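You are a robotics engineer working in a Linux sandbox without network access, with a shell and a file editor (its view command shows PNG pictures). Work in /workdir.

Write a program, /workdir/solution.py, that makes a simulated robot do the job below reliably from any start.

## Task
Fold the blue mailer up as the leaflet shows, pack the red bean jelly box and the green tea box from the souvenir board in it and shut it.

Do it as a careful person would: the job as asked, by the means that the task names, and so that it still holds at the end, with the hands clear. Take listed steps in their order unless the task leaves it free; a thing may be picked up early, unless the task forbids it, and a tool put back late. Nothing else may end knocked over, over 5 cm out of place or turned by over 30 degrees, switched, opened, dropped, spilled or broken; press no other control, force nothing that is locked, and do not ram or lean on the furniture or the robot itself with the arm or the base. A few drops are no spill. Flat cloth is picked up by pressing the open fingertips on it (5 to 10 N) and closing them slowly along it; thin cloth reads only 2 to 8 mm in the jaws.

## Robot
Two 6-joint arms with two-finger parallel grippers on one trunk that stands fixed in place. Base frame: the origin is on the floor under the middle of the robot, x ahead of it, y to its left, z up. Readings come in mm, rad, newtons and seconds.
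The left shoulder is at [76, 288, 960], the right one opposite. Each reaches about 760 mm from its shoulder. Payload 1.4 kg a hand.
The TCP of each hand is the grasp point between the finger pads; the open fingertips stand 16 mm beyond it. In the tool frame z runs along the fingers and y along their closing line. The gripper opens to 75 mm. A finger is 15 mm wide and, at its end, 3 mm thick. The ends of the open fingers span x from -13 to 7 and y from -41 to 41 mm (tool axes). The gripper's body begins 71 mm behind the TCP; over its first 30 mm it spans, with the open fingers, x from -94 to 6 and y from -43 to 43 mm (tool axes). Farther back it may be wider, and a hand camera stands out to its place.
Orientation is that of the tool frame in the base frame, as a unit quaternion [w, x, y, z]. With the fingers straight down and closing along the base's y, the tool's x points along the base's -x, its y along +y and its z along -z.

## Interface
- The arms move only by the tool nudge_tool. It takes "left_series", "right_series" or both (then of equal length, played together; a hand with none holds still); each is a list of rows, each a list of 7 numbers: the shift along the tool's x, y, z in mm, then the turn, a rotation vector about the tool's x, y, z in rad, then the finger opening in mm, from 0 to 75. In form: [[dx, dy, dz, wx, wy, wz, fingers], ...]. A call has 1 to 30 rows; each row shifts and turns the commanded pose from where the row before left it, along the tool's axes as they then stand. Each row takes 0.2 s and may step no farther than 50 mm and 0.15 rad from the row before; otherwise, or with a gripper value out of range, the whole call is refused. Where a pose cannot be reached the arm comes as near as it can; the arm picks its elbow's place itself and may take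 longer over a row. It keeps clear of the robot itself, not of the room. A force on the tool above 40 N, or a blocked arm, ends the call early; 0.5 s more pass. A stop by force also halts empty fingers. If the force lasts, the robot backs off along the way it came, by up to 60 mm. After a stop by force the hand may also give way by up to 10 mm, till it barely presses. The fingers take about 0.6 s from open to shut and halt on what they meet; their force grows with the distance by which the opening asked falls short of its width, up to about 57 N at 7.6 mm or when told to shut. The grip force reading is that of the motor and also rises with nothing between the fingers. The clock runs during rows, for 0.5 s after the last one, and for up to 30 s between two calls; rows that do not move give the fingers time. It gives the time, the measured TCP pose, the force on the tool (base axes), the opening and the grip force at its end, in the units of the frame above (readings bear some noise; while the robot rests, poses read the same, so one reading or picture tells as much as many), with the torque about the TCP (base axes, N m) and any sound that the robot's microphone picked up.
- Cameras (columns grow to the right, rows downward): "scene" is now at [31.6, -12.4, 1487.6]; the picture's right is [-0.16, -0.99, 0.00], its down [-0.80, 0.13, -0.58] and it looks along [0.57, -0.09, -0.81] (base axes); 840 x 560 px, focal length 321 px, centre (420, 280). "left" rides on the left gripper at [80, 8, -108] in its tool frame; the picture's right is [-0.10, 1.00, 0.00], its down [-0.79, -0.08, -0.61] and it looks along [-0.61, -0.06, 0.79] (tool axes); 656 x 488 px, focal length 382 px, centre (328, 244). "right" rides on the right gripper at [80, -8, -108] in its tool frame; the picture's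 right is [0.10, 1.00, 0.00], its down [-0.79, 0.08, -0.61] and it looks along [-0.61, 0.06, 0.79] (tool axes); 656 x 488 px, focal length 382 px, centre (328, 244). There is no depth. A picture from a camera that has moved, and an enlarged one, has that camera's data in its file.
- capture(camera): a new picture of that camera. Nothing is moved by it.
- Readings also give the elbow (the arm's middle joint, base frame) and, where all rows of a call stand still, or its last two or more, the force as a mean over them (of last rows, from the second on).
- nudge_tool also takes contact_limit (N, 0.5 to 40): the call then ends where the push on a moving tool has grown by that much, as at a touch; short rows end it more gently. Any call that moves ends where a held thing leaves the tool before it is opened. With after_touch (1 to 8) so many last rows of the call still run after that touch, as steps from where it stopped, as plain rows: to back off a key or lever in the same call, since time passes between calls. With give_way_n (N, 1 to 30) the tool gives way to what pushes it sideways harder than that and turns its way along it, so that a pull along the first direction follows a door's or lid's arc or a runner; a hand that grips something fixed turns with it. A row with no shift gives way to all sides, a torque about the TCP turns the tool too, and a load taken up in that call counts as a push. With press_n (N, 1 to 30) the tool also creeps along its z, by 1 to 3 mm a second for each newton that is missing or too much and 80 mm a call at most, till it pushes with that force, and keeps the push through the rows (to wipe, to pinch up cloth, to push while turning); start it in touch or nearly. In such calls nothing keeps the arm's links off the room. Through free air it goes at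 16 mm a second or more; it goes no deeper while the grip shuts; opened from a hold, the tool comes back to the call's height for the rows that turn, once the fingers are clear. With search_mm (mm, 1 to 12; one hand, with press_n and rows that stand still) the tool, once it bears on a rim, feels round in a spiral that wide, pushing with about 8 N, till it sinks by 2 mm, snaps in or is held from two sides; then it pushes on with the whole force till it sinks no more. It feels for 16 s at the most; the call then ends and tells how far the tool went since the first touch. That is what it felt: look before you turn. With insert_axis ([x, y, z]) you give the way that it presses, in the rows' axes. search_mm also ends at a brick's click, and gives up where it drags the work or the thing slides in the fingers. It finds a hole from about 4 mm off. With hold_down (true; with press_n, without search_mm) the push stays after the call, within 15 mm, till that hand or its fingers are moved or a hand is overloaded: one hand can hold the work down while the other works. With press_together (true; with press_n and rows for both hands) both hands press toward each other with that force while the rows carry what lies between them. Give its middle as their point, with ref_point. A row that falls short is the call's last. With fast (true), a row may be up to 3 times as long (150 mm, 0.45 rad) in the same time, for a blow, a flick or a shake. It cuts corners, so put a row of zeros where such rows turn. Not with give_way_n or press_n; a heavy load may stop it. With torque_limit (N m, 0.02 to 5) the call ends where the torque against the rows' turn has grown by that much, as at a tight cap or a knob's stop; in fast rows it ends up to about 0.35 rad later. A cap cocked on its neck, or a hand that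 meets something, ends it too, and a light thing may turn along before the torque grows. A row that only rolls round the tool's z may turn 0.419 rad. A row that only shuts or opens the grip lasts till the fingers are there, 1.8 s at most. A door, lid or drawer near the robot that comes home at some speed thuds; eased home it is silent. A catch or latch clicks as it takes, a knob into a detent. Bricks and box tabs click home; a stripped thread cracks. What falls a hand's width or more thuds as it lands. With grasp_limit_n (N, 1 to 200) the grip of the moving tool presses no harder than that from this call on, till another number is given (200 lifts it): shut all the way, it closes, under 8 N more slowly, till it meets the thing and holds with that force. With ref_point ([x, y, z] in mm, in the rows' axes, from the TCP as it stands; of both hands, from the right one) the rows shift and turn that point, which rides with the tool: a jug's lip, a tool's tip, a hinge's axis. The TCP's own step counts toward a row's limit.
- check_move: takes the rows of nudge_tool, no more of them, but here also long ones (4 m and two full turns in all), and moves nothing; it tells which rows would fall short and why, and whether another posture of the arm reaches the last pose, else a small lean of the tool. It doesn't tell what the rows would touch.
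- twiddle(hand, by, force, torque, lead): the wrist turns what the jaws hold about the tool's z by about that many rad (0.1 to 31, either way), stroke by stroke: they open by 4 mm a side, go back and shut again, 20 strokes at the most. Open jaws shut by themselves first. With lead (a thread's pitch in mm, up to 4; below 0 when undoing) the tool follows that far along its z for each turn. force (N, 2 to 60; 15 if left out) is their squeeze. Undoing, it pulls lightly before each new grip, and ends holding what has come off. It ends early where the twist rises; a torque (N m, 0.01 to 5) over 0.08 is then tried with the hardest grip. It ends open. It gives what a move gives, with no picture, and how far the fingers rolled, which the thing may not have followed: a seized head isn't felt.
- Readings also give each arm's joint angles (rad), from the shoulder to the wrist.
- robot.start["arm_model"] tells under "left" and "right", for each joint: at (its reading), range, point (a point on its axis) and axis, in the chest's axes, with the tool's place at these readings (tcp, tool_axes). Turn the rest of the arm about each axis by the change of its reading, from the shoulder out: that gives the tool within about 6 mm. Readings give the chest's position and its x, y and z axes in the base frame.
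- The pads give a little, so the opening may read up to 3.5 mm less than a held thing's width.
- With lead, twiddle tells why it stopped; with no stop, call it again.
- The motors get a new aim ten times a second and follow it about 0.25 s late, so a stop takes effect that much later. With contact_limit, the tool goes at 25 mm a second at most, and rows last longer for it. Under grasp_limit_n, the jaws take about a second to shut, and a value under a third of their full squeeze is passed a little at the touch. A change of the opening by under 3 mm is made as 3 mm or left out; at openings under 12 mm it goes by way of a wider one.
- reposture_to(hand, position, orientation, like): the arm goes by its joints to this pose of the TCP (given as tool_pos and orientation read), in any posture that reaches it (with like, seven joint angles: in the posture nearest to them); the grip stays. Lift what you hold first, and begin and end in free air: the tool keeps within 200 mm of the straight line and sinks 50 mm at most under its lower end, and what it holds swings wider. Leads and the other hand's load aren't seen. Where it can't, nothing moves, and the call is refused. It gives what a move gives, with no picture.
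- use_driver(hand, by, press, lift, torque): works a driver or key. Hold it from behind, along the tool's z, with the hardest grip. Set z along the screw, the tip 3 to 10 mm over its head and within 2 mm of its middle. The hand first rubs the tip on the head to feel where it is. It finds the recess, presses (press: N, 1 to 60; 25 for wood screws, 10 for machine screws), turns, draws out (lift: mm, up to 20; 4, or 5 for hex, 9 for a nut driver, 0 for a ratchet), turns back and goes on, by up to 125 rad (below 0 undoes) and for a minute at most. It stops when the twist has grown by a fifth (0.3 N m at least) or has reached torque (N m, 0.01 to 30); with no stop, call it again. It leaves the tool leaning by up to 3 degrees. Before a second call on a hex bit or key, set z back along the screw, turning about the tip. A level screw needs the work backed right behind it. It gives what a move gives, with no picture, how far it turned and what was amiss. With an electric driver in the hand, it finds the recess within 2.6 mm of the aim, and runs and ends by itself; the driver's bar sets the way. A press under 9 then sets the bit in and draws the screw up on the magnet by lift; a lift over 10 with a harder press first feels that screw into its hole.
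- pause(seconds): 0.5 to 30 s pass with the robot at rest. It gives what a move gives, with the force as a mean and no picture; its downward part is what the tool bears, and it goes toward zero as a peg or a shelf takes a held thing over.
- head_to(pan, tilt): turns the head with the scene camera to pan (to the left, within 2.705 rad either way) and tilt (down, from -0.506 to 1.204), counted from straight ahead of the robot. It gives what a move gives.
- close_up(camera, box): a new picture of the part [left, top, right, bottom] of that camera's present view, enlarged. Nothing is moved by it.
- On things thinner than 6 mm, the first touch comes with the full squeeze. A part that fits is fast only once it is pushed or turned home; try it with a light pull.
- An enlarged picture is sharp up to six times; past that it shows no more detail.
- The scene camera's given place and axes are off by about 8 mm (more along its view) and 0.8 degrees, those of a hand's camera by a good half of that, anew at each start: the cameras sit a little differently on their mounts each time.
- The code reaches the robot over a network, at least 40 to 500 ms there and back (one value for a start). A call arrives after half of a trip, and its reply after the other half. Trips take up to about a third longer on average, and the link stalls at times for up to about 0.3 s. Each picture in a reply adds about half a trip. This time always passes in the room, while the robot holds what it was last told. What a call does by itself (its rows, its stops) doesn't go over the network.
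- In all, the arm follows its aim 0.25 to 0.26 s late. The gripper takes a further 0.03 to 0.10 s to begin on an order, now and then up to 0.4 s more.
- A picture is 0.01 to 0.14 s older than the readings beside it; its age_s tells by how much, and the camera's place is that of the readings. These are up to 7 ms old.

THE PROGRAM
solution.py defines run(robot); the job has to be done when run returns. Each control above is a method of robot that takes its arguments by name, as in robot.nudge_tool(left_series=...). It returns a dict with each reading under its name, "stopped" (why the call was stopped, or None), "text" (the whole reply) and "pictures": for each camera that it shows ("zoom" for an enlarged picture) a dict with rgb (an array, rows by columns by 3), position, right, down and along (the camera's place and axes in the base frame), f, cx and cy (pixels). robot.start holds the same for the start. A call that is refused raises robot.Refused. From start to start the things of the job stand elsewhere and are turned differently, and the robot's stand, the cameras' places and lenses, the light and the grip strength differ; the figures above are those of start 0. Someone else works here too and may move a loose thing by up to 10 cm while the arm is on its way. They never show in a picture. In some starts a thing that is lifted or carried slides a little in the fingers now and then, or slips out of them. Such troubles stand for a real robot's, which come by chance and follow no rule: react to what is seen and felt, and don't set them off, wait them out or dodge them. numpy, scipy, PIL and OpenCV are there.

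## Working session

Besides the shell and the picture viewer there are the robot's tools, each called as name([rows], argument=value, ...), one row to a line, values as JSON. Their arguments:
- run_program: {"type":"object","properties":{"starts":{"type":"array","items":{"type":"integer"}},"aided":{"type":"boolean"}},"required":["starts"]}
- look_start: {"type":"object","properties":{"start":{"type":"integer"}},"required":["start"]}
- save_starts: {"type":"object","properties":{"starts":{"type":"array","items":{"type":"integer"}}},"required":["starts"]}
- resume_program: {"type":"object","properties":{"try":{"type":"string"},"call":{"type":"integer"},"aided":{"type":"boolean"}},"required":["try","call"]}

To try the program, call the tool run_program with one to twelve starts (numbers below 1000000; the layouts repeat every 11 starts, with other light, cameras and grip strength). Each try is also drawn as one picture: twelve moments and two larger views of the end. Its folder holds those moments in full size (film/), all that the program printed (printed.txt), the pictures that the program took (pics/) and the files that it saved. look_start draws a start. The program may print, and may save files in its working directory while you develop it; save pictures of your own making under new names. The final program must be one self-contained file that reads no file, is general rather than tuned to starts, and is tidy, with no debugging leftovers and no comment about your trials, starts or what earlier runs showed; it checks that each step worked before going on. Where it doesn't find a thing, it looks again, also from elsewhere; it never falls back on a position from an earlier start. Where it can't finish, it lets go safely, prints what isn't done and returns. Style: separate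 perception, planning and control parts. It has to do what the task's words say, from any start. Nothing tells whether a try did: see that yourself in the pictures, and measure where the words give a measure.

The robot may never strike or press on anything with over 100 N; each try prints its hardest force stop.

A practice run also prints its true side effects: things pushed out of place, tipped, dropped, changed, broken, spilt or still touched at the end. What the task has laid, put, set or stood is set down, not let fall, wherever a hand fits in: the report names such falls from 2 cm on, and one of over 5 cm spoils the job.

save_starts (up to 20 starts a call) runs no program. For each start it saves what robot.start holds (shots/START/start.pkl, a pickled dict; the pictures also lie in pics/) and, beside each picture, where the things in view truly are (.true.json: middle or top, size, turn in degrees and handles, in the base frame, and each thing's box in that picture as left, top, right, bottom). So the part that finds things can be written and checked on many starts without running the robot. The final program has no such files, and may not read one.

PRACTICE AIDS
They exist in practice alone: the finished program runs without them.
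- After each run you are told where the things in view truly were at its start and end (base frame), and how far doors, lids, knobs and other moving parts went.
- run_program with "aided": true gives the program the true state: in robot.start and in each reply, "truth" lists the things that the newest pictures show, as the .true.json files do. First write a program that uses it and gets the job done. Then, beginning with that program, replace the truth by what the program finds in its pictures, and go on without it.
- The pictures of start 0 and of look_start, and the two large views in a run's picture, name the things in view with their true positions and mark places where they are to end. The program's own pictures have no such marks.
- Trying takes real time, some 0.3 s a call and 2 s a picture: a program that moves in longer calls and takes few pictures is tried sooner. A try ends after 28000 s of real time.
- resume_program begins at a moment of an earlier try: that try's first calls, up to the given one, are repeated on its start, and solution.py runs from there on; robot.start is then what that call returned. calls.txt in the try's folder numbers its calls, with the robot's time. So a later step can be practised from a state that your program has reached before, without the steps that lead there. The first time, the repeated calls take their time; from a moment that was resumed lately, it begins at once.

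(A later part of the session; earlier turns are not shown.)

run_program(starts=[33,34,35,36,37,38,39,40,41,42,43], aided=true)

```text
start 33: the program ran to its end; ended at 1390 s after 711 calls; force stops 0; side effects: none; picture: runs/085_start33/film.png
truly, at the start (base frame, mm): blue mailer middle [442.0, 122.0, 744.0], turned -74.0 degrees; red bean jelly box middle [491.0, -261.0, 760.0], turned -116.0 degrees; blue mailer inside top [446.0, 123.0, 746.0], turned -74.0 degrees; green tea box middle [579.0, -303.0, 759.0], turned -116.0 degrees; blue mailer left inner wall middle [387.0, 311.0, 744.0], turned to 0.0 degrees (shut 90.0, open 0.0); blue mailer left wall top middle [397.0, 277.0, 744.0], turned to 0.0 degrees (shut 90.0, open 0.0); blue mailer left outer wall middle [407.0, 243.0, 744.0], turned to -0.0 degrees (shut 90.0, open 0.0); blue mailer left front ear middle [326.0, 208.0, 744.0], turned to -0.0 degrees (shut 90.0, open 0.0); blue mailer left back ear middle [494.0, 257.0, 744.0], turned to 0.0 degrees (shut 90.0, open 0.0); blue mailer left lid wing middle [582.0, 273.0, 744.0], turned to 0.0 degrees (shut 90.0, open 0.0); blue mailer front wall middle [357.0, 97.0, 744.0], turned to 0.0 degrees (shut 90.0, open 0.0); blue mailer back wall middle [528.0, 147.0, 744.0], turned to -0.0 degrees (shut 90.0, open 0.0); souvenir board middle [537.0, -283.0, 748.0], turned -116.0 degrees
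truly, at the end (base frame, mm): blue mailer middle [416.0, 106.0, 744.0], turned -85.0 degrees; blue mailer left wall top middle [409.0, 196.0, 810.0], turned to 87.0 degrees (shut 90.0, open 0.0); blue mailer left front ear middle [377.0, 193.0, 776.0], turned to 89.5 degrees (shut 90.0, open 0.0); blue mailer left outer wall middle [409.0, 199.0, 777.0], turned to 89.6 degrees (shut 90.0, open 0.0); blue mailer left inner wall middle [409.0, 192.0, 778.0], turned to 92.3 degrees (shut 90.0, open 0.0); blue mailer left lid wing middle [411.0, 185.0, 783.0], turned to 97.7 degrees (shut 90.0, open 0.0); blue mailer left back ear middle [440.0, 198.0, 775.0], turned to 89.5 degrees (shut 90.0, open 0.0); souvenir board middle [537.0, -283.0, 748.0], turned -116.0 degrees; blue mailer lid middle [416.0, 106.0, 807.0], turned to 91.4 degrees (shut 90.0, open 0.0); blue mailer front wall middle [359.0, 101.0, 777.0], turned to 89.3 degrees (shut 90.0, open 0.0); blue mailer tuck flap middle [362.0, 102.0, 776.0], turned to 88.2 degrees (shut 90.0, open 0.0)
truly, parts that move: blue mailer left inner wall turns from 90 (shut) to 0 (open) degrees: 0 at the start, 0 to 106.4 on the way, 92.3 at the end; blue mailer left wall top turns from 90 (shut) to 0 (open) degrees: 0 at the start, 0 to 98.1 on the way, 87 at the end; blue mailer left outer wall turns from 90 (shut) to 0 (open) degrees: -0 at the start, -0.1 to 90.4 on the way, 89.6 at the end; blue mailer left front ear turns from 90 (shut) to 0 (open) degrees: -0 at the start, -8.9 to 149.8 on the way, 89.5 at the end; blue mailer left back ear turns from 90 (shut) to 0 (open) degrees: 0 at the start, -33.3 to 141.7 on the way, 89.5 at the end; blue mailer left lid wing turns from 90 (shut) to 0 (open) degrees: 0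 at the start, 0 to 164.6 on the way, 97.7 at the end; blue mailer front wall turns from 90 (shut) to 0 (open) degrees: 0 at the start, 0 to 140.7 on the way, 89.3 at the end; blue mailer back wall turns from 90 (shut) to 0 (open) degrees: -0 at the start, -0 to 149.5 on the way, 91.1 at the end
DONE rais-front ~ rais-tuck ~ lift-lid fold-the fold-the ~ fold-bearL fold-bearR fold-fearL fold-fearR rais-L set-back roll-L rais-R roll-R pack-red pack-green fold-wingL fold-wingR bend-tuck tuck-lid shut-lid The mailer is folded up, packed and shut. cpu 117 wall 2469

start 34: the program ran to its end; ended at 1612 s after 741 calls; force stops 0; side effects: none; picture: runs/085_start34/film.png
truly, at the start (base frame, mm): blue mailer middle [415.0, 178.0, 748.0], turned -67.0 degrees; red bean jelly box middle [588.0, -74.0, 762.0], turned -170.0 degrees; blue mailer inside top [418.0, 179.0, 749.0], turned -67.0 degrees; green tea box middle [604.0, -161.0, 762.0], turned -170.0 degrees; blue mailer left front ear middle [289.0, 249.0, 748.0], turned to -0.0 degrees (shut 90.0, open 0.0); blue mailer left outer wall middle [365.0, 293.0, 748.0], turned to -0.0 degrees (shut 90.0, open 0.0); blue mailer front wall middle [333.0, 143.0, 748.0], turned to 0.0 degrees (shut 90.0, open 0.0); blue mailer left wall top middle [351.0, 326.0, 748.0], turned to 0.0 degrees (shut 90.0, open 0.0); blue mailer left inner wall middle [337.0, 359.0, 748.0], turned to 0.0 degrees (shut 90.0, open 0.0); blue mailer left back ear middle [450.0, 318.0, 748.0], turned to 0.0 degrees (shut 90.0, open 0.0); blue mailer back wall middle [497.0, 213.0, 748.0], turned to -0.0 degrees (shut 90.0, open 0.0); blue mailer right front ear middle [380.0, 37.0, 748.0], turned to -0.0 degrees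 (shut 90.0, open 0.0); blue mailer right outer wall middle [465.0, 62.0, 748.0], turned to -0.0 degrees (shut 90.0, open 0.0); blue mailer left lid wing middle [535.0, 345.0, 748.0], turned to 0.0 degrees (shut 90.0, open 0.0); blue mailer right back ear middle [541.0, 107.0, 748.0], turned to 0.0 degrees (shut 90.0, open 0.0); blue mailer lid middle [577.0, 248.0, 748.0], turned to -0.0 degrees (shut 90.0, open 0.0)
truly, at the end (base frame, mm): blue mailer middle [411.0, 121.0, 748.0], turned -82.0 degrees; blue mailer left wall top middle [399.0, 211.0, 814.0], turned to 82.1 degrees (shut 90.0, open 0.0); blue mailer left front ear middle [367.0, 206.0, 779.0], turned to 89.5 degrees (shut 90.0, open 0.0); blue mailer left outer wall middle [398.0, 214.0, 781.0], turned to 89.6 degrees (shut 90.0, open 0.0); blue mailer left inner wall middle [399.0, 207.0, 782.0], turned to 97.2 degrees (shut 90.0, open 0.0); blue mailer left lid wing middle [402.0, 200.0, 787.0], turned to 96.4 degrees (shut 90.0, open 0.0); blue mailer left back ear middle [429.0, 215.0, 779.0], turned to 89.5 degrees (shut 90.0, open 0.0); blue mailer lid middle [411.0, 121.0, 811.0], turned to 91.4 degrees (shut 90.0, open 0.0); blue mailer front wall middle [354.0, 114.0, 780.0], turned to 89.4 degrees (shut 90.0, open 0.0); blue mailer tuck flap middle [357.0, 114.0, 779.0], turned to 88.2 degrees (shut 90.0, open 0.0); blue mailer back wall middle [466.0, 129.0, 781.0], turned to 91.0 degrees (shut 90.0, open 0.0)
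truly, parts that move: blue mailer left front ear turns from 90 (shut) to 0 (open) degrees: -0 at the start, -10 to 156 on the way, 89.5 at the end; blue mailer left outer wall turns from 90 (shut) to 0 (open) degrees: -0 at the start, -0 to 90.4 on the way, 89.6 at the end; blue mailer front wall turns from 90 (shut) to 0 (open) degrees: 0 at the start, 0 to 141.2 on the way, 89.4 at the end; blue mailer left wall top turns from 90 (shut) to 0 (open) degrees: 0 at the start, 0 to 98.4 on the way, 82.1 at the end; blue mailer left inner wall turns from 90 (shut) to 0 (open) degrees: 0 at the start, 0 to 108.3 on the way, 97.2 at the end; blue mailer left back ear turns from 90 (shut) to 0 (open) degrees: 0 at the start, -29.6 to 149.6 on the way, 89.5 at the end; blue mailer back wall turns from 90 (shut) to 0 (open) degrees: -0 at the start, -0.1 to 148.6 on the way, 91 at the end; blue mailer right front ear turns from 90 (shut) to 0 (open) degrees: -0 at the start, -10 to 151 on the way, 89.5 at the end
DONE rais-front rais-front ~ rais-tuck lift-lid fold-the fold-the ~ fold-bearL ~ fold-bearR fold-fearL fold-fearR rais-L set-back roll-L rais-R roll-R pack-red pack-green fold-wingL fold-wingR bend-tuck tuck-lid shut-lid The mailer is folded up, packed and shut. cpu 107 wall 2728

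start 35: the program ran to its end; ended at 1355 s after 760 calls; force stops 0; side effects: parcel tea was dropped, not set down; green tea box was let fall 20 cm into its place; picture: runs/085_start35/film.png
truly, at the start (base frame, mm): blue mailer middle [422.0, 282.0, 746.0], turned -55.0 degrees; red bean jelly box middle [566.0, -69.0, 761.0], turned 166.0 degrees; blue mailer inside top [425.0, 284.0, 748.0], turned -55.0 degrees; green tea box middle [542.0, -168.0, 762.0], turned 166.0 degrees; blue mailer left inner wall middle [309.0, 443.0, 746.0], turned to 0.0 degrees (shut 90.0, open 0.0); blue mailer left wall top middle [329.0, 415.0, 746.0], turned to 0.0 degrees (shut 90.0, open 0.0); blue mailer left outer wall middle [350.0, 385.0, 746.0], turned to -0.0 degrees (shut 90.0, open 0.0); blue mailer left front ear middle [284.0, 326.0, 746.0], turned to -0.0 degrees (shut 90.0, open 0.0); blue mailer left back ear middle [428.0, 427.0, 746.0], turned to 0.0 degrees (shut 90.0, open 0.0); blue mailer left lid wing middle [506.0, 471.0, 746.0], turned to 0.0 degrees (shut 90.0, open 0.0); blue mailer front wall middle [350.0, 231.0, 746.0], turned to 0.0 degrees (shut 90.0, open 0.0); blue mailer back wall middle [495.0, 334.0, 746.0], turned to -0.0 degrees (shut 90.0, open 0.0); souvenir board middle [554.0, -121.0, 750.0], turned 166.0 degrees; blue mailer lid middle [566.0, 384.0, 746.0], turned to -0.0 degrees (shut 90.0, open 0.0)
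truly, at the end (base frame, mm): blue mailer middle [397.0, 115.0, 746.0], turned -100.0 degrees; green tea box middle [377.0, 66.0, 759.0], turned -11.0 degrees; blue mailer left wall top middle [413.0, 204.0, 811.0], turned to 88.8 degrees (shut 90.0, open 0.0); blue mailer left front ear middle [382.0, 209.0, 778.0], turned to 89.5 degrees (shut 90.0, open 0.0); blue mailer left lid wing middle [408.0, 194.0, 799.0], turned to 95.5 degrees (shut 90.0, open 0.0); blue mailer left outer wall middle [414.0, 207.0, 779.0], turned to 89.6 degrees (shut 90.0, open 0.0); blue mailer left inner wall middle [412.0, 200.0, 779.0], turned to 90.5 degrees (shut 90.0, open 0.0); blue mailer tuck flap middle [345.0, 124.0, 805.0], turned to 99.3 degrees (shut 90.0, open 0.0); blue mailer front wall middle [341.0, 125.0, 779.0], turned to 89.1 degrees (shut 90.0, open 0.0); blue mailer lid middle [399.0, 114.0, 823.0], turned to 77.7 degrees (shut 90.0, open 0.0)
truly, parts that move: blue mailer left inner wall turns from 90 (shut) to 0 (open) degrees: 0 at the start, 0 to 108.4 on the way, 90.5 at the end; blue mailer left wall top turns from 90 (shut) to 0 (open) degrees: 0 at the start, 0 to 98 on the way, 88.8 at the end; blue mailer left outer wall turns from 90 (shut) to 0 (open) degrees: -0 at the start, -0 to 90.4 on the way, 89.6 at the end; blue mailer left front ear turns from 90 (shut) to 0 (open) degrees: -0 at the start, -8.4 to 149 on the way, 89.5 at the end; blue mailer left back ear turns from 90 (shut) to 0 (open) degrees: 0 at the start, -30.8 to 144.9 on the way, 89.5 at the end; blue mailer left lid wing turns from 90 (shut) to 0 (open) degrees: 0 at the start, 0 to 160.7 on the way, 95.5 at the end; blue mailer front wall turns from 90 (shut) to 0 (open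) degrees: 0 at the start, 0 to 140.5 on the way, 89.1 at the end; blue mailer back wall turns from 90 (shut) to 0 (open) degrees: -0 at the start, -0.2 to 148.9 on the way, 90.5 at the end
DONE rais-front ~ rais-tuck lift-lid ~ fold-the fold-the ~ fold-bearL ~ fold-bearR fold-fearL fold-fearR rais-L set-back roll-L rais-R roll-R pack-red pack-green ! fold-wingL fold-wingR bend-tuck tuck-lid shut-lid The mailer is folded up, packed and shut. cpu 111 wall 2392

start 36: the program ran to its end; ended at 1331 s after 601 calls; force stops 0; side effects: none; picture: runs/085_start36/film.png
truly, at the start (base frame, mm): blue mailer middle [460.0, 40.0, 743.0], turned -128.0 degrees; red bean jelly box middle [440.0, -352.0, 758.0], turned -147.0 degrees; blue mailer inside top [463.0, 37.0, 744.0], turned -128.0 degrees; green tea box middle [492.0, -430.0, 757.0], turned -147.0 degrees; blue mailer left front ear middle [462.0, 184.0, 743.0], turned to -0.0 degrees (shut 90.0, open 0.0); souvenir board middle [467.0, -393.0, 746.0], turned -147.0 degrees; blue mailer front wall middle [390.0, 94.0, 743.0], turned to 0.0 degrees (shut 90.0, open 0.0); blue mailer left inner wall middle [582.0, 195.0, 743.0], turned to 0.0 degrees (shut 90.0, open 0.0); blue mailer left wall top middle [560.0, 167.0, 743.0], turned to 0.0 degrees (shut 90.0, open 0.0); blue mailer left outer wall middle [538.0, 139.0, 743.0], turned to -0.0 degrees (shut 90.0, open 0.0)
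truly, at the end (base frame, mm): blue mailer middle [400.0, 85.0, 743.0], turned -91.0 degrees; red bean jelly box middle [396.0, 56.0, 755.0], turned 179.0 degrees; green tea box middle [486.0, -433.0, 757.0], turned -147.0 degrees; souvenir board middle [467.0, -393.0, 746.0], turned -147.0 degrees; blue mailer left lid wing middle [415.0, 190.0, 844.0], turned to -11.2 degrees (shut 90.0, open 0.0); blue mailer left outer wall middle [401.0, 178.0, 775.0], turned to 89.6 degrees (shut 90.0, open 0.0); blue mailer left inner wall middle [401.0, 171.0, 775.0], turned to 84.7 degrees (shut 90.0, open 0.0); blue mailer tuck flap middle [341.0, 86.0, 886.0], turned to 7.2 degrees (shut 90.0, open 0.0)
truly, parts that move: blue mailer left front ear turns from 90 (shut) to 0 (open) degrees: -0 at the start, -8.4 to 153.1 on the way, 89.5 at the end; blue mailer front wall turns from 90 (shut) to 0 (open) degrees: 0 at the start, 0 to 140.5 on the way, 89.6 at the end; blue mailer left inner wall turns from 90 (shut) to 0 (open) degrees: 0 at the start, 0 to 106.1 on the way, 84.7 at the end; blue mailer left wall top turns from 90 (shut) to 0 (open) degrees: 0 at the start, 0 to 98.4 on the way, 94.8 at the end; blue mailer left outer wall turns from 90 (shut) to 0 (open) degrees: -0 at the start, -0 to 90.4 on the way, 89.6 at the end; blue mailer left back ear turns from 90 (shut) to 0 (open) degrees: 0 at the start, -39.9 to 137.5 on the way, 89.5 at the end; blue mailer right front ear turns from 90 (shut) to 0 (open) degrees: -0 at the start, -8.4 to 152.5 on the way, 89.5 at the end; blue mailer back wall turns from 90 (shut) to 0 (open) degrees: -0 at the start, -0 to 151 on the way, 90.9 at the end
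DONE rais-front ~ rais-tuck lift-lid fold-the fold-the fold-bearL ~ fold-bearR fold-fearL fold-fearR rais-L set-back roll-L rais-R roll-R pack-red pack-green ! pack-green ! pack-green ! pack-green ! pack-green ! Gave up (could not pack the green tea box): the green tea box is not packed, the lid is no cpu 95 wall 2161

start 37: the program ran to its end; ended at 1373 s after 721 calls; force stops 0; side effects: none; picture: runs/085_start37/film.png
truly, at the start (base frame, mm): blue mailer middle [455.0, -51.0, 736.0], turned -117.0 degrees; red bean jelly box middle [440.0, -319.0, 751.0], turned -151.0 degrees; blue mailer inside top [458.0, -53.0, 738.0], turned -117.0 degrees; green tea box middle [486.0, -404.0, 750.0], turned -151.0 degrees; blue mailer right inner wall middle [365.0, -226.0, 736.0], turned to 0.0 degrees (shut 90.0, open 0.0); blue mailer right wall top middle [381.0, -195.0, 736.0], turned to 0.0 degrees (shut 90.0, open 0.0); souvenir board middle [464.0, -364.0, 740.0], turned -151.0 degrees; blue mailer right outer wall middle [397.0, -163.0, 736.0], turned to -0.0 degrees (shut 90.0, open 0.0); blue mailer right front ear middle [324.0, -113.0, 736.0], turned to -0.0 degrees (shut 90.0, open 0.0); blue mailer right back ear middle [480.0, -193.0, 736.0], turned to 0.0 degrees (shut 90.0, open 0.0); blue mailer left front ear middle [429.0, 91.0, 736.0], turned to -0.0 degrees (shut 90.0, open 0.0); blue mailer right lid wing middle [564.0, -226.0, 736.0], turned to 0.0 degrees (shut 90.0, open 0.0); blue mailer left inner wall middle [545.0, 124.0, 736.0], turned to 0.0 degrees (shut 90.0, open 0.0); blue mailer left wall top middle [529.0, 93.0, 736.0], turned to 0.0 degrees (shut 90.0, open 0.0); blue mailer front wall middle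 [376.0, -11.0, 736.0], turned to 0.0 degrees (shut 90.0, open 0.0); blue mailer left outer wall middle [512.0, 61.0, 736.0], turned to -0.0 degrees (shut 90.0, open 0.0)
truly, at the end (base frame, mm): blue mailer middle [426.0, 103.0, 736.0], turned -86.0 degrees; souvenir board middle [464.0, -363.0, 740.0], turned -151.0 degrees; blue mailer left wall top middle [420.0, 193.0, 802.0], turned to 83.1 degrees (shut 90.0, open 0.0); blue mailer left front ear middle [388.0, 191.0, 767.0], turned to 89.5 degrees (shut 90.0, open 0.0); blue mailer left outer wall middle [420.0, 196.0, 769.0], turned to 89.6 degrees (shut 90.0, open 0.0); blue mailer left inner wall middle [420.0, 189.0, 770.0], turned to 96.2 degrees (shut 90.0, open 0.0); blue mailer left lid wing middle [422.0, 182.0, 775.0], turned to 97.3 degrees (shut 90.0, open 0.0)
truly, parts that move: blue mailer right inner wall turns from 90 (shut) to 0 (open) degrees: 0 at the start, 0 to 99.7 on the way, 89.2 at the end; blue mailer right wall top turns from 90 (shut) to 0 (open) degrees: 0 at the start, -0.2 to 98.4 on the way, 90.2 at the end; blue mailer right outer wall turns from 90 (shut) to 0 (open) degrees: -0 at the start, -0.1 to 90.4 on the way, 89.6 at the end; blue mailer right front ear turns from 90 (shut) to 0 (open) degrees: -0 at the start, -11.6 to 153.8 on the way, 89.5 at the end; blue mailer right back ear turns from 90 (shut) to 0 (open) degrees: 0 at the start, -27.8 to 139 on the way, 89.5 at the end; blue mailer left front ear turns from 90 (shut) to 0 (open) degrees: -0 at the start, -11.6 to 155.4 on the way, 89.5 at the end; blue mailer right lid wing turns from 90 (shut) to 0 (open) degrees: 0 at the start, -0.5 to 169.2 on the way, 100.5 at the end; blue mailer left inner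 wall turns from 90 (shut) to 0 (open) degrees: 0 at the start, -0.1 to 108.7 on the way, 96.2 at the end
DONE rais-front ~ rais-tuck lift-lid fold-the fold-the ~ fold-bearL fold-bearR fold-fearL fold-fearR rais-L set-back roll-L rais-R roll-R pack-red pack-green ! pack-green fold-wingL fold-wingR bend-tuck tuck-lid shut-lid The mailer is folded up, packed and shut. cpu 104 wall 2430

start 38: the program ran to its end; ended at 1371 s after 721 calls; force stops 0; side effects: none; picture: runs/085_start38/film.png
truly, at the start (base frame, mm): blue mailer middle [441.0, 222.0, 742.0], turned -67.0 degrees; red bean jelly box middle [571.0, -101.0, 756.0], turned -116.0 degrees; blue mailer inside top [444.0, 224.0, 744.0], turned -67.0 degrees; green tea box middle [663.0, -146.0, 756.0], turned -116.0 degrees; blue mailer front wall middle [359.0, 187.0, 742.0], turned to 0.0 degrees (shut 90.0, open 0.0); blue mailer right front ear middle [406.0, 82.0, 742.0], turned to -0.0 degrees (shut 90.0, open 0.0); blue mailer left front ear middle [315.0, 293.0, 742.0], turned to -0.0 degrees (shut 90.0, open 0.0); blue mailer right outer wall middle [491.0, 107.0, 742.0], turned to -0.0 degrees (shut 90.0, open 0.0); blue mailer left outer wall middle [391.0, 338.0, 742.0], turned to -0.0 degrees (shut 90.0, open 0.0); blue mailer right wall top middle [505.0, 74.0, 742.0], turned to 0.0 degrees (shut 90.0, open 0.0); blue mailer left wall top middle [376.0, 371.0, 742.0], turned to 0.0 degrees (shut 90.0, open 0.0); blue mailer back wall middle [523.0, 258.0, 742.0], turned to -0.0 degrees (shut 90.0, open 0.0); blue mailer right inner wall middle [519.0, 41.0, 742.0], turned to 0.0 degrees (shut 90.0, open 0.0); blue mailer left inner wall middle [362.0, 403.0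, 742.0], turned to 0.0 degrees (shut 90.0, open 0.0); blue mailer right back ear middle [567.0, 151.0, 742.0], turned to 0.0 degrees (shut 90.0, open 0.0); blue mailer left back ear middle [475.0, 363.0, 742.0], turned to 0.0 degrees (shut 90.0, open 0.0)
truly, at the end (base frame, mm): blue mailer middle [417.0, 121.0, 742.0], turned -89.0 degrees; blue mailer inside top [421.0, 121.0, 744.0], turned -89.0 degrees; blue mailer left wall top middle [415.0, 211.0, 807.0], turned to 91.8 degrees (shut 90.0, open 0.0); blue mailer left front ear middle [383.0, 211.0, 774.0], turned to 89.5 degrees (shut 90.0, open 0.0); blue mailer left outer wall middle [415.0, 215.0, 775.0], turned to 89.6 degrees (shut 90.0, open 0.0); blue mailer left inner wall middle [415.0, 208.0, 775.0], turned to 87.6 degrees (shut 90.0, open 0.0); blue mailer left lid wing middle [416.0, 201.0, 781.0], turned to 95.8 degrees (shut 90.0, open 0.0); blue mailer left back ear middle [446.0, 212.0, 773.0], turned to 89.5 degrees (shut 90.0, open 0.0); blue mailer lid middle [417.0, 121.0, 805.0], turned to 91.4 degrees (shut 90.0, open 0.0); blue mailer front wall middle [360.0, 120.0, 774.0], turned to 89.4 degrees (shut 90.0, open 0.0); blue mailer tuck flap middle [363.0, 120.0, 773.0], turned to 88.2 degrees (shut 90.0, open 0.0)
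truly, parts that move: blue mailer front wall turns from 90 (shut) to 0 (open) degrees: 0 at the start, 0 to 141.5 on the way, 89.4 at the end; blue mailer right front ear turns from 90 (shut) to 0 (open) degrees: -0 at the start, -10.7 to 149.2 on the way, 89.5 at the end; blue mailer left front ear turns from 90 (shut) to 0 (open) degrees: -0 at the start, -10.7 to 151.3 on the way, 89.5 at the end; blue mailer right outer wall turns from 90 (shut) to 0 (open) degrees: -0 at the start, -0.1 to 90.4 on the way, 89.6 at the end; blue mailer left outer wall turns from 90 (shut) to 0 (open) degrees: -0 at the start, -0 to 90.4 on the way, 89.6 at the end; blue mailer right wall top turns from 90 (shut) to 0 (open) degrees: 0 at the start, -0.3 to 98.9 on the way, 87.6 at the end; blue mailer left wall top turns from 90 (shut) to 0 (open) degrees: 0 at the start, -0.3 to 98.1 on the way, 91.8 at the end; blue mailer back wall turns from 90 (shut) to 0 (open) degrees: -0 at the start, -0 to 148.6 on the way, 91 at the end
DONE rais-front ~ rais-tuck ~ lift-lid fold-the fold-the ~ fold-bearL fold-bearR fold-fearL fold-fearR rais-L set-back roll-L rais-R roll-R pack-red pack-green fold-wingL fold-wingR bend-tuck tuck-lid shut-lid The mailer is folded up, packed and shut. cpu 117 wall 2415

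start 39: the program ran to its end; ended at 1376 s after 729 calls; force stops 0; side effects: none; picture: runs/085_start39/film.png
truly, at the start (base frame, mm): blue mailer middle [471.0, 229.0, 750.0], turned 52.0 degrees; red bean jelly box middle [443.0, -77.0, 765.0], turned -144.0 degrees; blue mailer inside top [468.0, 231.0, 751.0], turned 52.0 degrees; green tea box middle [496.0, -149.0, 764.0], turned -144.0 degrees; blue mailer tuck flap middle [267.0, 390.0, 750.0], turned to -0.0 degrees (shut 90.0, open 0.0); blue mailer right lid wing middle [398.0, 421.0, 750.0], turned to 0.0 degrees (shut 90.0, open 0.0); blue mailer lid middle [332.0, 338.0, 750.0], turned to -0.0 degrees (shut 90.0, open 0.0); blue mailer left lid wing middle [267.0, 255.0, 750.0], turned to 0.0 degrees (shut 90.0, open 0.0); blue mailer back wall middle [401.0, 284.0, 750.0], turned to -0.0 degrees (shut 90.0, open 0.0); blue mailer right back ear middle [473.0, 373.0, 750.0], turned to 0.0 degrees (shut 90.0, open 0.0); blue mailer left back ear middle [331.0, 192.0, 750.0], turned to 0.0 degrees (shut 90.0, open 0.0); souvenir board middle [471.0, -115.0, 754.0], turned -144.0 degrees; blue mailer right outer wall middle [549.0, 328.0, 750.0], turned to -0.0 degrees (shut 90.0, open 0.0); blue mailer right wall top middle [571.0, 356.0, 750.0], turned to 0.0 degrees (shut 90.0, open 0.0); blue mailer right inner wall middle [593.0, 384.0, 750.0], turned to 0.0 degrees (shut 90.0, open 0.0)
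truly, at the end (base frame, mm): blue mailer middle [417.0, 118.0, 750.0], turned -63.0 degrees; red bean jelly box middle [439.0, 97.0, 762.0], turned -153.0 degrees; blue mailer inside top [421.0, 120.0, 751.0], turned -63.0 degrees; green tea box middle [412.0, 148.0, 761.0], turned -152.0 degrees; blue mailer left wall top middle [377.0, 199.0, 815.0], turned to 93.5 degrees (shut 90.0, open 0.0); blue mailer left outer wall middle [375.0, 202.0, 783.0], turned to 89.6 degrees (shut 90.0, open 0.0); blue mailer left inner wall middle [378.0, 195.0, 783.0], turned to 85.8 degrees (shut 90.0, open 0.0); blue mailer left front ear middle [348.0, 184.0, 781.0], turned to 89.5 degrees (shut 90.0, open 0.0); blue mailer left lid wing middle [383.0, 189.0, 789.0], turned to 98.8 degrees (shut 90.0, open 0.0); blue mailer lid middle [418.0, 118.0, 813.0], turned to 91.4 degrees (shut 90.0, open 0.0); blue mailer back wall middle [467.0, 143.0, 783.0], turned to 91.0 degrees (shut 90.0, open 0.0); blue mailer tuck flap middle [369.0, 94.0, 781.0], turned to 88.2 degrees (shut 90.0, open 0.0); blue mailer front wall middle [366.0, 93.0, 782.0], turned to 89.4 degrees (shut 90.0, open 0.0)
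truly, parts that move: blue mailer tuck flap turns from 90 (shut) to 0 (open) degrees: -0 at the start, -8.5 to 115.2 on the way, 88.2 at the end; blue mailer right lid wing turns from 90 (shut) to 0 (open) degrees: 0 at the start, 0 to 165.1 on the way, 98.4 at the end; blue mailer lid turns from 90 (shut) to 0 (open) degrees: -0 at the start, -40.8 to 91.4 on the way, 91.4 at the end; blue mailer left lid wing turns from 90 (shut) to 0 (open) degrees: 0 at the start, 0 to 165.9 on the way, 98.8 at the end; blue mailer back wall turns from 90 (shut) to 0 (open) degrees: -0 at the start, -0 to 148.8 on the way, 91 at the end; blue mailer right back ear turns from 90 (shut) to 0 (open) degrees: 0 at the start, -30.6 to 148.8 on the way, 89.5 at the end; blue mailer left back ear turns from 90 (shut) to 0 (open) degrees: 0 at the start, -30.6 to 144.3 on the way, 89.5 at the end; blue mailer right outer wall turns from 90 (shut) to 0 (open) degrees: -0 at the start, -0 to 90.4 on the way, 89.6 at the end
DONE rais-front rais-tuck ~ lift-lid fold-the ~ fold-the ~ fold-bearL fold-bearR fold-fearL fold-fearR set-back rais-L set-back roll-L rais-R roll-R pack-red ~ pack-green fold-wingL fold-wingR bend-tuck tuck-lid shut-lid The mailer is folded up, packed and shut. cpu 117 wall 2442

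start 40: the program ran to its end; ended at 399 s after 216 calls; force stops 0; side effects: none; picture: runs/085_start40/film.png
truly, at the start (base frame, mm): blue mailer middle [492.0, 360.0, 741.0], turned -77.0 degrees; red bean jelly box middle [403.0, -84.0, 757.0], turned -112.0 degrees; blue mailer inside top [496.0, 360.0, 743.0], turned -77.0 degrees; green tea box middle [490.0, -119.0, 756.0], turned -112.0 degrees; blue mailer left front ear middle [380.0, 451.0, 741.0], turned to -0.0 degrees (shut 90.0, open 0.0); blue mailer left inner wall middle [446.0, 551.0, 741.0], turned to 0.0 degrees (shut 90.0, open 0.0); blue mailer left wall top middle [454.0, 517.0, 741.0], turned to 0.0 degrees (shut 90.0, open 0.0); blue mailer left outer wall middle [462.0, 482.0, 741.0], turned to -0.0 degrees (shut 90.0, open 0.0); blue mailer front wall middle [405.0, 339.0, 741.0], turned to 0.0 degrees (shut 90.0, open 0.0); souvenir board middle [449.0, -102.0, 745.0], turned -112.0 degrees; blue mailer left back ear middle [550.0, 492.0, 741.0], turned to 0.0 degrees (shut 90.0, open 0.0); blue mailer right front ear middle [433.0, 227.0, 741.0], turned to -0.0 degrees (shut 90.0, open 0.0)
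truly, at the end (base frame, mm): blue mailer middle [445.0, 175.0, 741.0], turned -26.0 degrees; red bean jelly box middle [403.0, -84.0, 757.0], turned -112.0 degrees; blue mailer inside top [447.0, 179.0, 743.0], turned -26.0 degrees; green tea box middle [490.0, -119.0, 756.0], turned -112.0 degrees; blue mailer left lid wing middle [390.0, 304.0, 856.0], turned to 0.1 degrees (shut 90.0, open 0.0); blue mailer left back ear middle [370.0, 285.0, 771.0], turned to 0.0 degrees (shut 90.0, open 0.0); blue mailer tuck flap middle [494.0, 276.0, 937.0], turned to 6.4 degrees (shut 90.0, open 0.0); blue mailer left inner wall middle [268.0, 261.0, 742.0], turned to -0.0 degrees (shut 90.0, open 0.0); blue mailer lid middle [485.0, 258.0, 856.0], turned to 1.2 degrees (shut 90.0, open 0.0); blue mailer left wall top middle [299.0, 246.0, 742.0], turned to -0.0 degrees (shut 90.0, open 0.0); blue mailer left outer wall middle [332.0, 230.0, 742.0], turned to 0.0 degrees (shut 90.0, open 0.0); blue mailer back wall middle [474.0, 235.0, 773.0], turned to 72.3 degrees (shut 90.0, open 0.0); blue mailer left front ear middle [310.0, 150.0, 765.0], turned to 35.0 degrees (shut 90.0, open 0.0); blue mailer right lid wing middle [581.0, 212.0, 856.0], turned to 0.0 degrees (shut 90.0, open 0.0)
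truly, parts that move: blue mailer left front ear turns from 90 (shut) to 0 (open) degrees: -0 at the start, -0 to 87.9 on the way, 35 at the end; blue mailer left inner wall turns from 90 (shut) to 0 (open) degrees: 0 at the start, 0 to 0 on the way, -0 at the end; blue mailer left wall top turns from 90 (shut) to 0 (open) degrees: 0 at the start, 0 to 0 on the way, -0 at the end; blue mailer left outer wall turns from 90 (shut) to 0 (open) degrees: -0 at the start, -0 to 0.1 on the way, 0 at the end; blue mailer front wall turns from 90 (shut) to 0 (open) degrees: 0 at the start, -0.1 to 46.3 on the way, 18.3 at the end; blue mailer left back ear turns from 90 (shut) to 0 (open) degrees: 0 at the start, 0 to 0 on the way, 0 at the end; blue mailer right front ear turns from 90 (shut) to 0 (open) degrees: -0 at the start, -0 to -0 on the way, 0 at the end; blue mailer back wall turns from 90 (shut) to 0 (open) degrees: -0 at the start, -0 to 128.8 on the way, 72.3 at the end
DONE rais-fearL ~ rais-front rais-tuck lift-lid fold-the ! fold-the ! fold-the ! fold-the ! fold-the ! Gave up (could not fold up the front wall): the mailer is not folded up, the red bean jell cpu 66 wall 596

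start 41: the program ran to its end; ended at 1571 s after 860 calls; force stops 0; side effects: none; picture: runs/085_start41/film.png
truly, at the start (base frame, mm): blue mailer middle [451.0, 256.0, 744.0], turned -89.0 degrees; red bean jelly box middle [445.0, -147.0, 759.0], turned -98.0 degrees; blue mailer inside top [455.0, 256.0, 746.0], turned -89.0 degrees; green tea box middle [542.0, -160.0, 758.0], turned -98.0 degrees; blue mailer front wall middle [362.0, 254.0, 744.0], turned to 0.0 degrees (shut 90.0, open 0.0); blue mailer right front ear middle [365.0, 139.0, 744.0], turned to -0.0 degrees (shut 90.0, open 0.0); blue mailer left front ear middle [361.0, 369.0, 744.0], turned to -0.0 degrees (shut 90.0, open 0.0); blue mailer right outer wall middle [453.0, 130.0, 744.0], turned to -0.0 degrees (shut 90.0, open 0.0); blue mailer left outer wall middle [449.0, 382.0, 744.0], turned to -0.0 degrees (shut 90.0, open 0.0); blue mailer right wall top middle [453.0, 94.0, 744.0], turned to 0.0 degrees (shut 90.0, open 0.0); blue mailer left wall top middle [448.0, 418.0, 744.0], turned to 0.0 degrees (shut 90.0, open 0.0); blue mailer right inner wall middle [454.0, 59.0, 744.0], turned to 0.0 degrees (shut 90.0, open 0.0); blue mailer back wall middle [540.0, 257.0, 744.0], turned to -0.0 degrees (shut 90.0, open 0.0); blue mailer right back ear middle [540.0, 142.0, 744.0], turned to 0.0 degrees (shut 90.0, open 0.0); blue mailer left inner wall middle [448.0, 453.0, 744.0], turned to 0.0 degrees (shut 90.0, open 0.0); blue mailer left back ear middle [537.0, 372.0, 744.0], turned to 0.0 degrees (shut 90.0, open 0.0)
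truly, at the end (base frame, mm): blue mailer middle [449.0, 118.0, 744.0], turned -69.0 degrees; blue mailer inside top [453.0, 119.0, 746.0], turned -69.0 degrees; blue mailer left wall top middle [416.0, 202.0, 809.0], turned to 91.8 degrees (shut 90.0, open 0.0); blue mailer left outer wall middle [415.0, 205.0, 777.0], turned to 89.6 degrees (shut 90.0, open 0.0); blue mailer left front ear middle [387.0, 190.0, 776.0], turned to 89.5 degrees (shut 90.0, open 0.0); blue mailer left inner wall middle [417.0, 198.0, 777.0], turned to 87.5 degrees (shut 90.0, open 0.0); blue mailer left lid wing middle [421.0, 192.0, 783.0], turned to 97.5 degrees (shut 90.0, open 0.0); blue mailer lid middle [449.0, 118.0, 807.0], turned to 91.4 degrees (shut 90.0, open 0.0)
truly, parts that move: blue mailer front wall turns from 90 (shut) to 0 (open) degrees: 0 at the start, -0.5 to 140.6 on the way, 89.4 at the end; blue mailer right front ear turns from 90 (shut) to 0 (open) degrees: -0 at the start, -8.6 to 151.6 on the way, 89.5 at the end; blue mailer left front ear turns from 90 (shut) to 0 (open) degrees: -0 at the start, -10.4 to 150 on the way, 89.5 at the end; blue mailer right outer wall turns from 90 (shut) to 0 (open) degrees: -0 at the start, -0.3 to 90.4 on the way, 89.6 at the end; blue mailer left outer wall turns from 90 (shut) to 0 (open) degrees: -0 at the start, -7 to 90.4 on the way, 89.6 at the end; blue mailer right wall top turns from 90 (shut) to 0 (open) degrees: 0 at the start, -0.2 to 98.5 on the way, 84.9 at the end; blue mailer left wall top turns from 90 (shut) to 0 (open) degrees: 0 at the start, -0.1 to 92 on the way, 91.8 at the end; blue mailer right inner wall turns from 90 (shut) to 0 (open) degrees: 0 at the start, 0 to 108.5 on the way, 94.4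 at the end
DONE rais-fearL ~ rais-front rais-tuck lift-lid ~ fold-the fold-the ~ fold-bearL fold-bearR fold-fearL fold-fearR rais-L set-back set-back set-back roll-L rais-R roll-R pack-red ! pack-red ! pack-red ~ pack-green fold-wingL fold-wingR bend-tuck tuck-lid shut-lid The mailer is folded up, packed and shut. cpu 129 wall 2662

start 42: the program ran to its end; ended at 2028 s after 887 calls; force stops 0; side effects: none; picture: runs/085_start42/film.png
truly, at the start (base frame, mm): blue mailer middle [380.0, 290.0, 748.0], turned -90.0 degrees; red bean jelly box middle [583.0, -46.0, 763.0], turned 47.0 degrees; blue mailer inside top [384.0, 290.0, 749.0], turned -90.0 degrees; green tea box middle [511.0, 20.0, 763.0], turned 47.0 degrees; blue mailer front wall middle [291.0, 290.0, 748.0], turned to 0.0 degrees (shut 90.0, open 0.0); blue mailer right front ear middle [292.0, 175.0, 748.0], turned to -0.0 degrees (shut 90.0, open 0.0); blue mailer left front ear middle [293.0, 405.0, 748.0], turned to -0.0 degrees (shut 90.0, open 0.0); blue mailer right outer wall middle [379.0, 164.0, 748.0], turned to -0.0 degrees (shut 90.0, open 0.0); blue mailer left outer wall middle [381.0, 416.0, 748.0], turned to -0.0 degrees (shut 90.0, open 0.0); blue mailer right wall top middle [379.0, 128.0, 748.0], turned to 0.0 degrees (shut 90.0, open 0.0); blue mailer back wall middle [469.0, 289.0, 748.0], turned to -0.0 degrees (shut 90.0, open 0.0); blue mailer left wall top middle [381.0, 451.0, 748.0], turned to 0.0 degrees (shut 90.0, open 0.0); blue mailer right inner wall middle [379.0, 92.0, 748.0], turned to 0.0 degrees (shut 90.0, open 0.0); blue mailer right back ear middle [467.0, 174.0, 748.0], turned to 0.0 degrees (shut 90.0, open 0.0);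 blue mailer left back ear middle [468.0, 404.0, 748.0], turned to 0.0 degrees (shut 90.0, open 0.0); blue mailer left inner wall middle [381.0, 487.0, 748.0], turned to 0.0 degrees (shut 90.0, open 0.0)
truly, at the end (base frame, mm): blue mailer middle [390.0, 189.0, 748.0], turned -66.0 degrees; green tea box middle [385.0, 215.0, 759.0], turned 22.0 degrees; blue mailer left wall top middle [352.0, 271.0, 813.0], turned to 91.2 degrees (shut 90.0, open 0.0); blue mailer left outer wall middle [351.0, 274.0, 781.0], turned to 89.6 degrees (shut 90.0, open 0.0); blue mailer left inner wall middle [354.0, 268.0, 781.0], turned to 88.1 degrees (shut 90.0, open 0.0); blue mailer left lid wing middle [359.0, 261.0, 787.0], turned to 98.5 degrees (shut 90.0, open 0.0); blue mailer left front ear middle [324.0, 258.0, 779.0], turned to 89.5 degrees (shut 90.0, open 0.0); blue mailer lid middle [390.0, 189.0, 811.0], turned to 91.4 degrees (shut 90.0, open 0.0); blue mailer back wall middle [441.0, 212.0, 781.0], turned to 91.0 degrees (shut 90.0, open 0.0); blue mailer tuck flap middle [341.0, 167.0, 779.0], turned to 88.2 degrees (shut 90.0, open 0.0); blue mailer front wall middle [338.0, 165.0, 780.0], turned to 89.4 degrees (shut 90.0, open 0.0); blue mailer right wall top middle [427.0, 107.0, 813.0], turned to 82.5 degrees (shut 90.0, open 0.0); blue mailer right lid wing middle [423.0, 118.0, 787.0], turned to 98.7 degrees (shut 90.0, open 0.0); blue mailer right inner wall middle [425.0, 110.0, 782.0], turned to 96.9 degrees (shut 90.0, open 0.0); blue mailer right outer wall middle [428.0, 104.0, 781.0], turned to 89.6 degrees (shut 90.0, open 0.0); blue mailer right front ear middle [398.0, 94.0, 779.0], turned to 89.5 degrees (shut 90.0, open 0.0)
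truly, parts that move: blue mailer front wall turns from 90 (shut) to 0 (open) degrees: 0 at the start, 0 to 135.5 on the way, 89.4 at the end; blue mailer right front ear turns from 90 (shut) to 0 (open) degrees: -0 at the start, -1.4 to 149.7 on the way, 89.5 at the end; blue mailer left front ear turns from 90 (shut) to 0 (open) degrees: -0 at the start, -1.4 to 156 on the way, 89.5 at the end; blue mailer right outer wall turns from 90 (shut) to 0 (open) degrees: -0 at the start, -0 to 90.4 on the way, 89.6 at the end; blue mailer left outer wall turns from 90 (shut) to 0 (open) degrees: -0 at the start, -0.1 to 90.5 on the way, 89.6 at the end; blue mailer right wall top turns from 90 (shut) to 0 (open) degrees: 0 at the start, 0 to 98.5 on the way, 82.5 at the end; blue mailer back wall turns from 90 (shut) to 0 (open) degrees: -0 at the start, -0.1 to 149.2 on the way, 91 at the end; blue mailer left wall top turns from 90 (shut) to 0 (open) degrees: 0 at the start, -0.2 to 98 on the way, 91.2 at the end
DONE rais-front rais-front ~ rais-tuck rais-tuck ~ lift-lid fold-the ~ ~ fold-the ~ fold-bearL fold-bearR fold-bearR fold-fearL fold-fearR rais-L set-back roll-L rais-R ~ roll-R ~ pack-red pack-green fold-wingL fold-wingR bend-tuck tuck-lid shut-lid The mailer is folded up, packed and shut. cpu 156 wall 3273

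start 43: the program ran to its end; ended at 1669 s after 777 calls; force stops 0; side effects: parcel jelly was dropped, not set down; red bean jelly box was let fall 12 cm into its place; picture: runs/085_start43/film.png
truly, at the start (base frame, mm): blue mailer middle [426.0, 267.0, 747.0], turned -61.0 degrees; red bean jelly box middle [577.0, -98.0, 762.0], turned 8.0 degrees; blue mailer inside top [430.0, 269.0, 748.0], turned -61.0 degrees; green tea box middle [564.0, -5.0, 761.0], turned 8.0 degrees; blue mailer left front ear middle [294.0, 325.0, 747.0], turned to -0.0 degrees (shut 90.0, open 0.0); blue mailer front wall middle [349.0, 224.0, 747.0], turned to 0.0 degrees (shut 90.0, open 0.0); blue mailer left outer wall middle [365.0, 377.0, 747.0], turned to -0.0 degrees (shut 90.0, open 0.0); blue mailer left wall top middle [347.0, 409.0, 747.0], turned to 0.0 degrees (shut 90.0, open 0.0); blue mailer left inner wall middle [330.0, 439.0, 747.0], turned to 0.0 degrees (shut 90.0, open 0.0); blue mailer right front ear middle [406.0, 124.0, 747.0], turned to -0.0 degrees (shut 90.0, open 0.0); blue mailer left back ear middle [447.0, 411.0, 747.0], turned to 0.0 degrees (shut 90.0, open 0.0); blue mailer back wall middle [504.0, 311.0, 747.0], turned to -0.0 degrees (shut 90.0, open 0.0); blue mailer right outer wall middle [488.0, 157.0, 747.0], turned to -0.0 degrees (shut 90.0, open 0.0); blue mailer right wall top middle [505.0, 126.0, 747.0], turned to 0.0 degrees (shut 90.0, open 0.0); blue mailer right back ear middle [559.0, 210.0, 747.0], turned to 0.0 degrees (shut 90.0, open 0.0); blue mailer left lid wing middle [529.0, 446.0, 747.0], turned to 0.0 degrees (shut 90.0, open 0.0)
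truly, at the end (base frame, mm): blue mailer middle [402.0, 138.0, 747.0], turned -62.0 degrees; blue mailer left wall top middle [360.0, 218.0, 812.0], turned to 92.2 degrees (shut 90.0, open 0.0); blue mailer left outer wall middle [358.0, 221.0, 780.0], turned to 89.6 degrees (shut 90.0, open 0.0); blue mailer left inner wall middle [361.0, 215.0, 780.0], turned to 87.2 degrees (shut 90.0, open 0.0); blue mailer left lid wing middle [367.0, 208.0, 786.0], turned to 99.6 degrees (shut 90.0, open 0.0); blue mailer left front ear middle [332.0, 203.0, 778.0], turned to 89.5 degrees (shut 90.0, open 0.0); blue mailer lid middle [402.0, 138.0, 810.0], turned to 91.4 degrees (shut 90.0, open 0.0); blue mailer back wall middle [451.0, 164.0, 780.0], turned to 91.0 degrees (shut 90.0, open 0.0); blue mailer tuck flap middle [354.0, 113.0, 778.0], turned to 88.2 degrees (shut 90.0, open 0.0); blue mailer front wall middle [351.0, 112.0, 779.0], turned to 89.4 degrees (shut 90.0, open 0.0)
truly, parts that move: blue mailer left front ear turns from 90 (shut) to 0 (open) degrees: -0 at the start, -2.5 to 155.1 on the way, 89.5 at the end; blue mailer front wall turns from 90 (shut) to 0 (open) degrees: 0 at the start, 0 to 136.5 on the way, 89.4 at the end; blue mailer left outer wall turns from 90 (shut) to 0 (open) degrees: -0 at the start, -0 to 90.4 on the way, 89.6 at the end; blue mailer left wall top turns from 90 (shut) to 0 (open) degrees: 0 at the start, 0 to 98.1 on the way, 92.2 at the end; blue mailer left inner wall turns from 90 (shut) to 0 (open) degrees: 0 at the start, 0 to 109.4 on the way, 87.2 at the end; blue mailer right front ear turns from 90 (shut) to 0 (open) degrees: -0 at the start, -2.5 to 148.7 on the way, 89.5 at the end; blue mailer left back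 ear turns from 90 (shut) to 0 (open) degrees: 0 at the start, -30.5 to 153 on the way, 89.5 at the end; blue mailer back wall turns from 90 (shut) to 0 (open) degrees: -0 at the start, -0 to 148.8 on the way, 91 at the end
DONE rais-front ~ rais-tuck lift-lid fold-the ~ fold-the ~ ~ ~ fold-bearL ~ fold-bearR fold-fearL fold-fearR rais-L set-back roll-L rais-R roll-R pack-red ! pack-green fold-wingL fold-wingR bend-tuck ~ tuck-lid shut-lid The mailer is folded up, packed and shut. cpu 133 wall 2862
```

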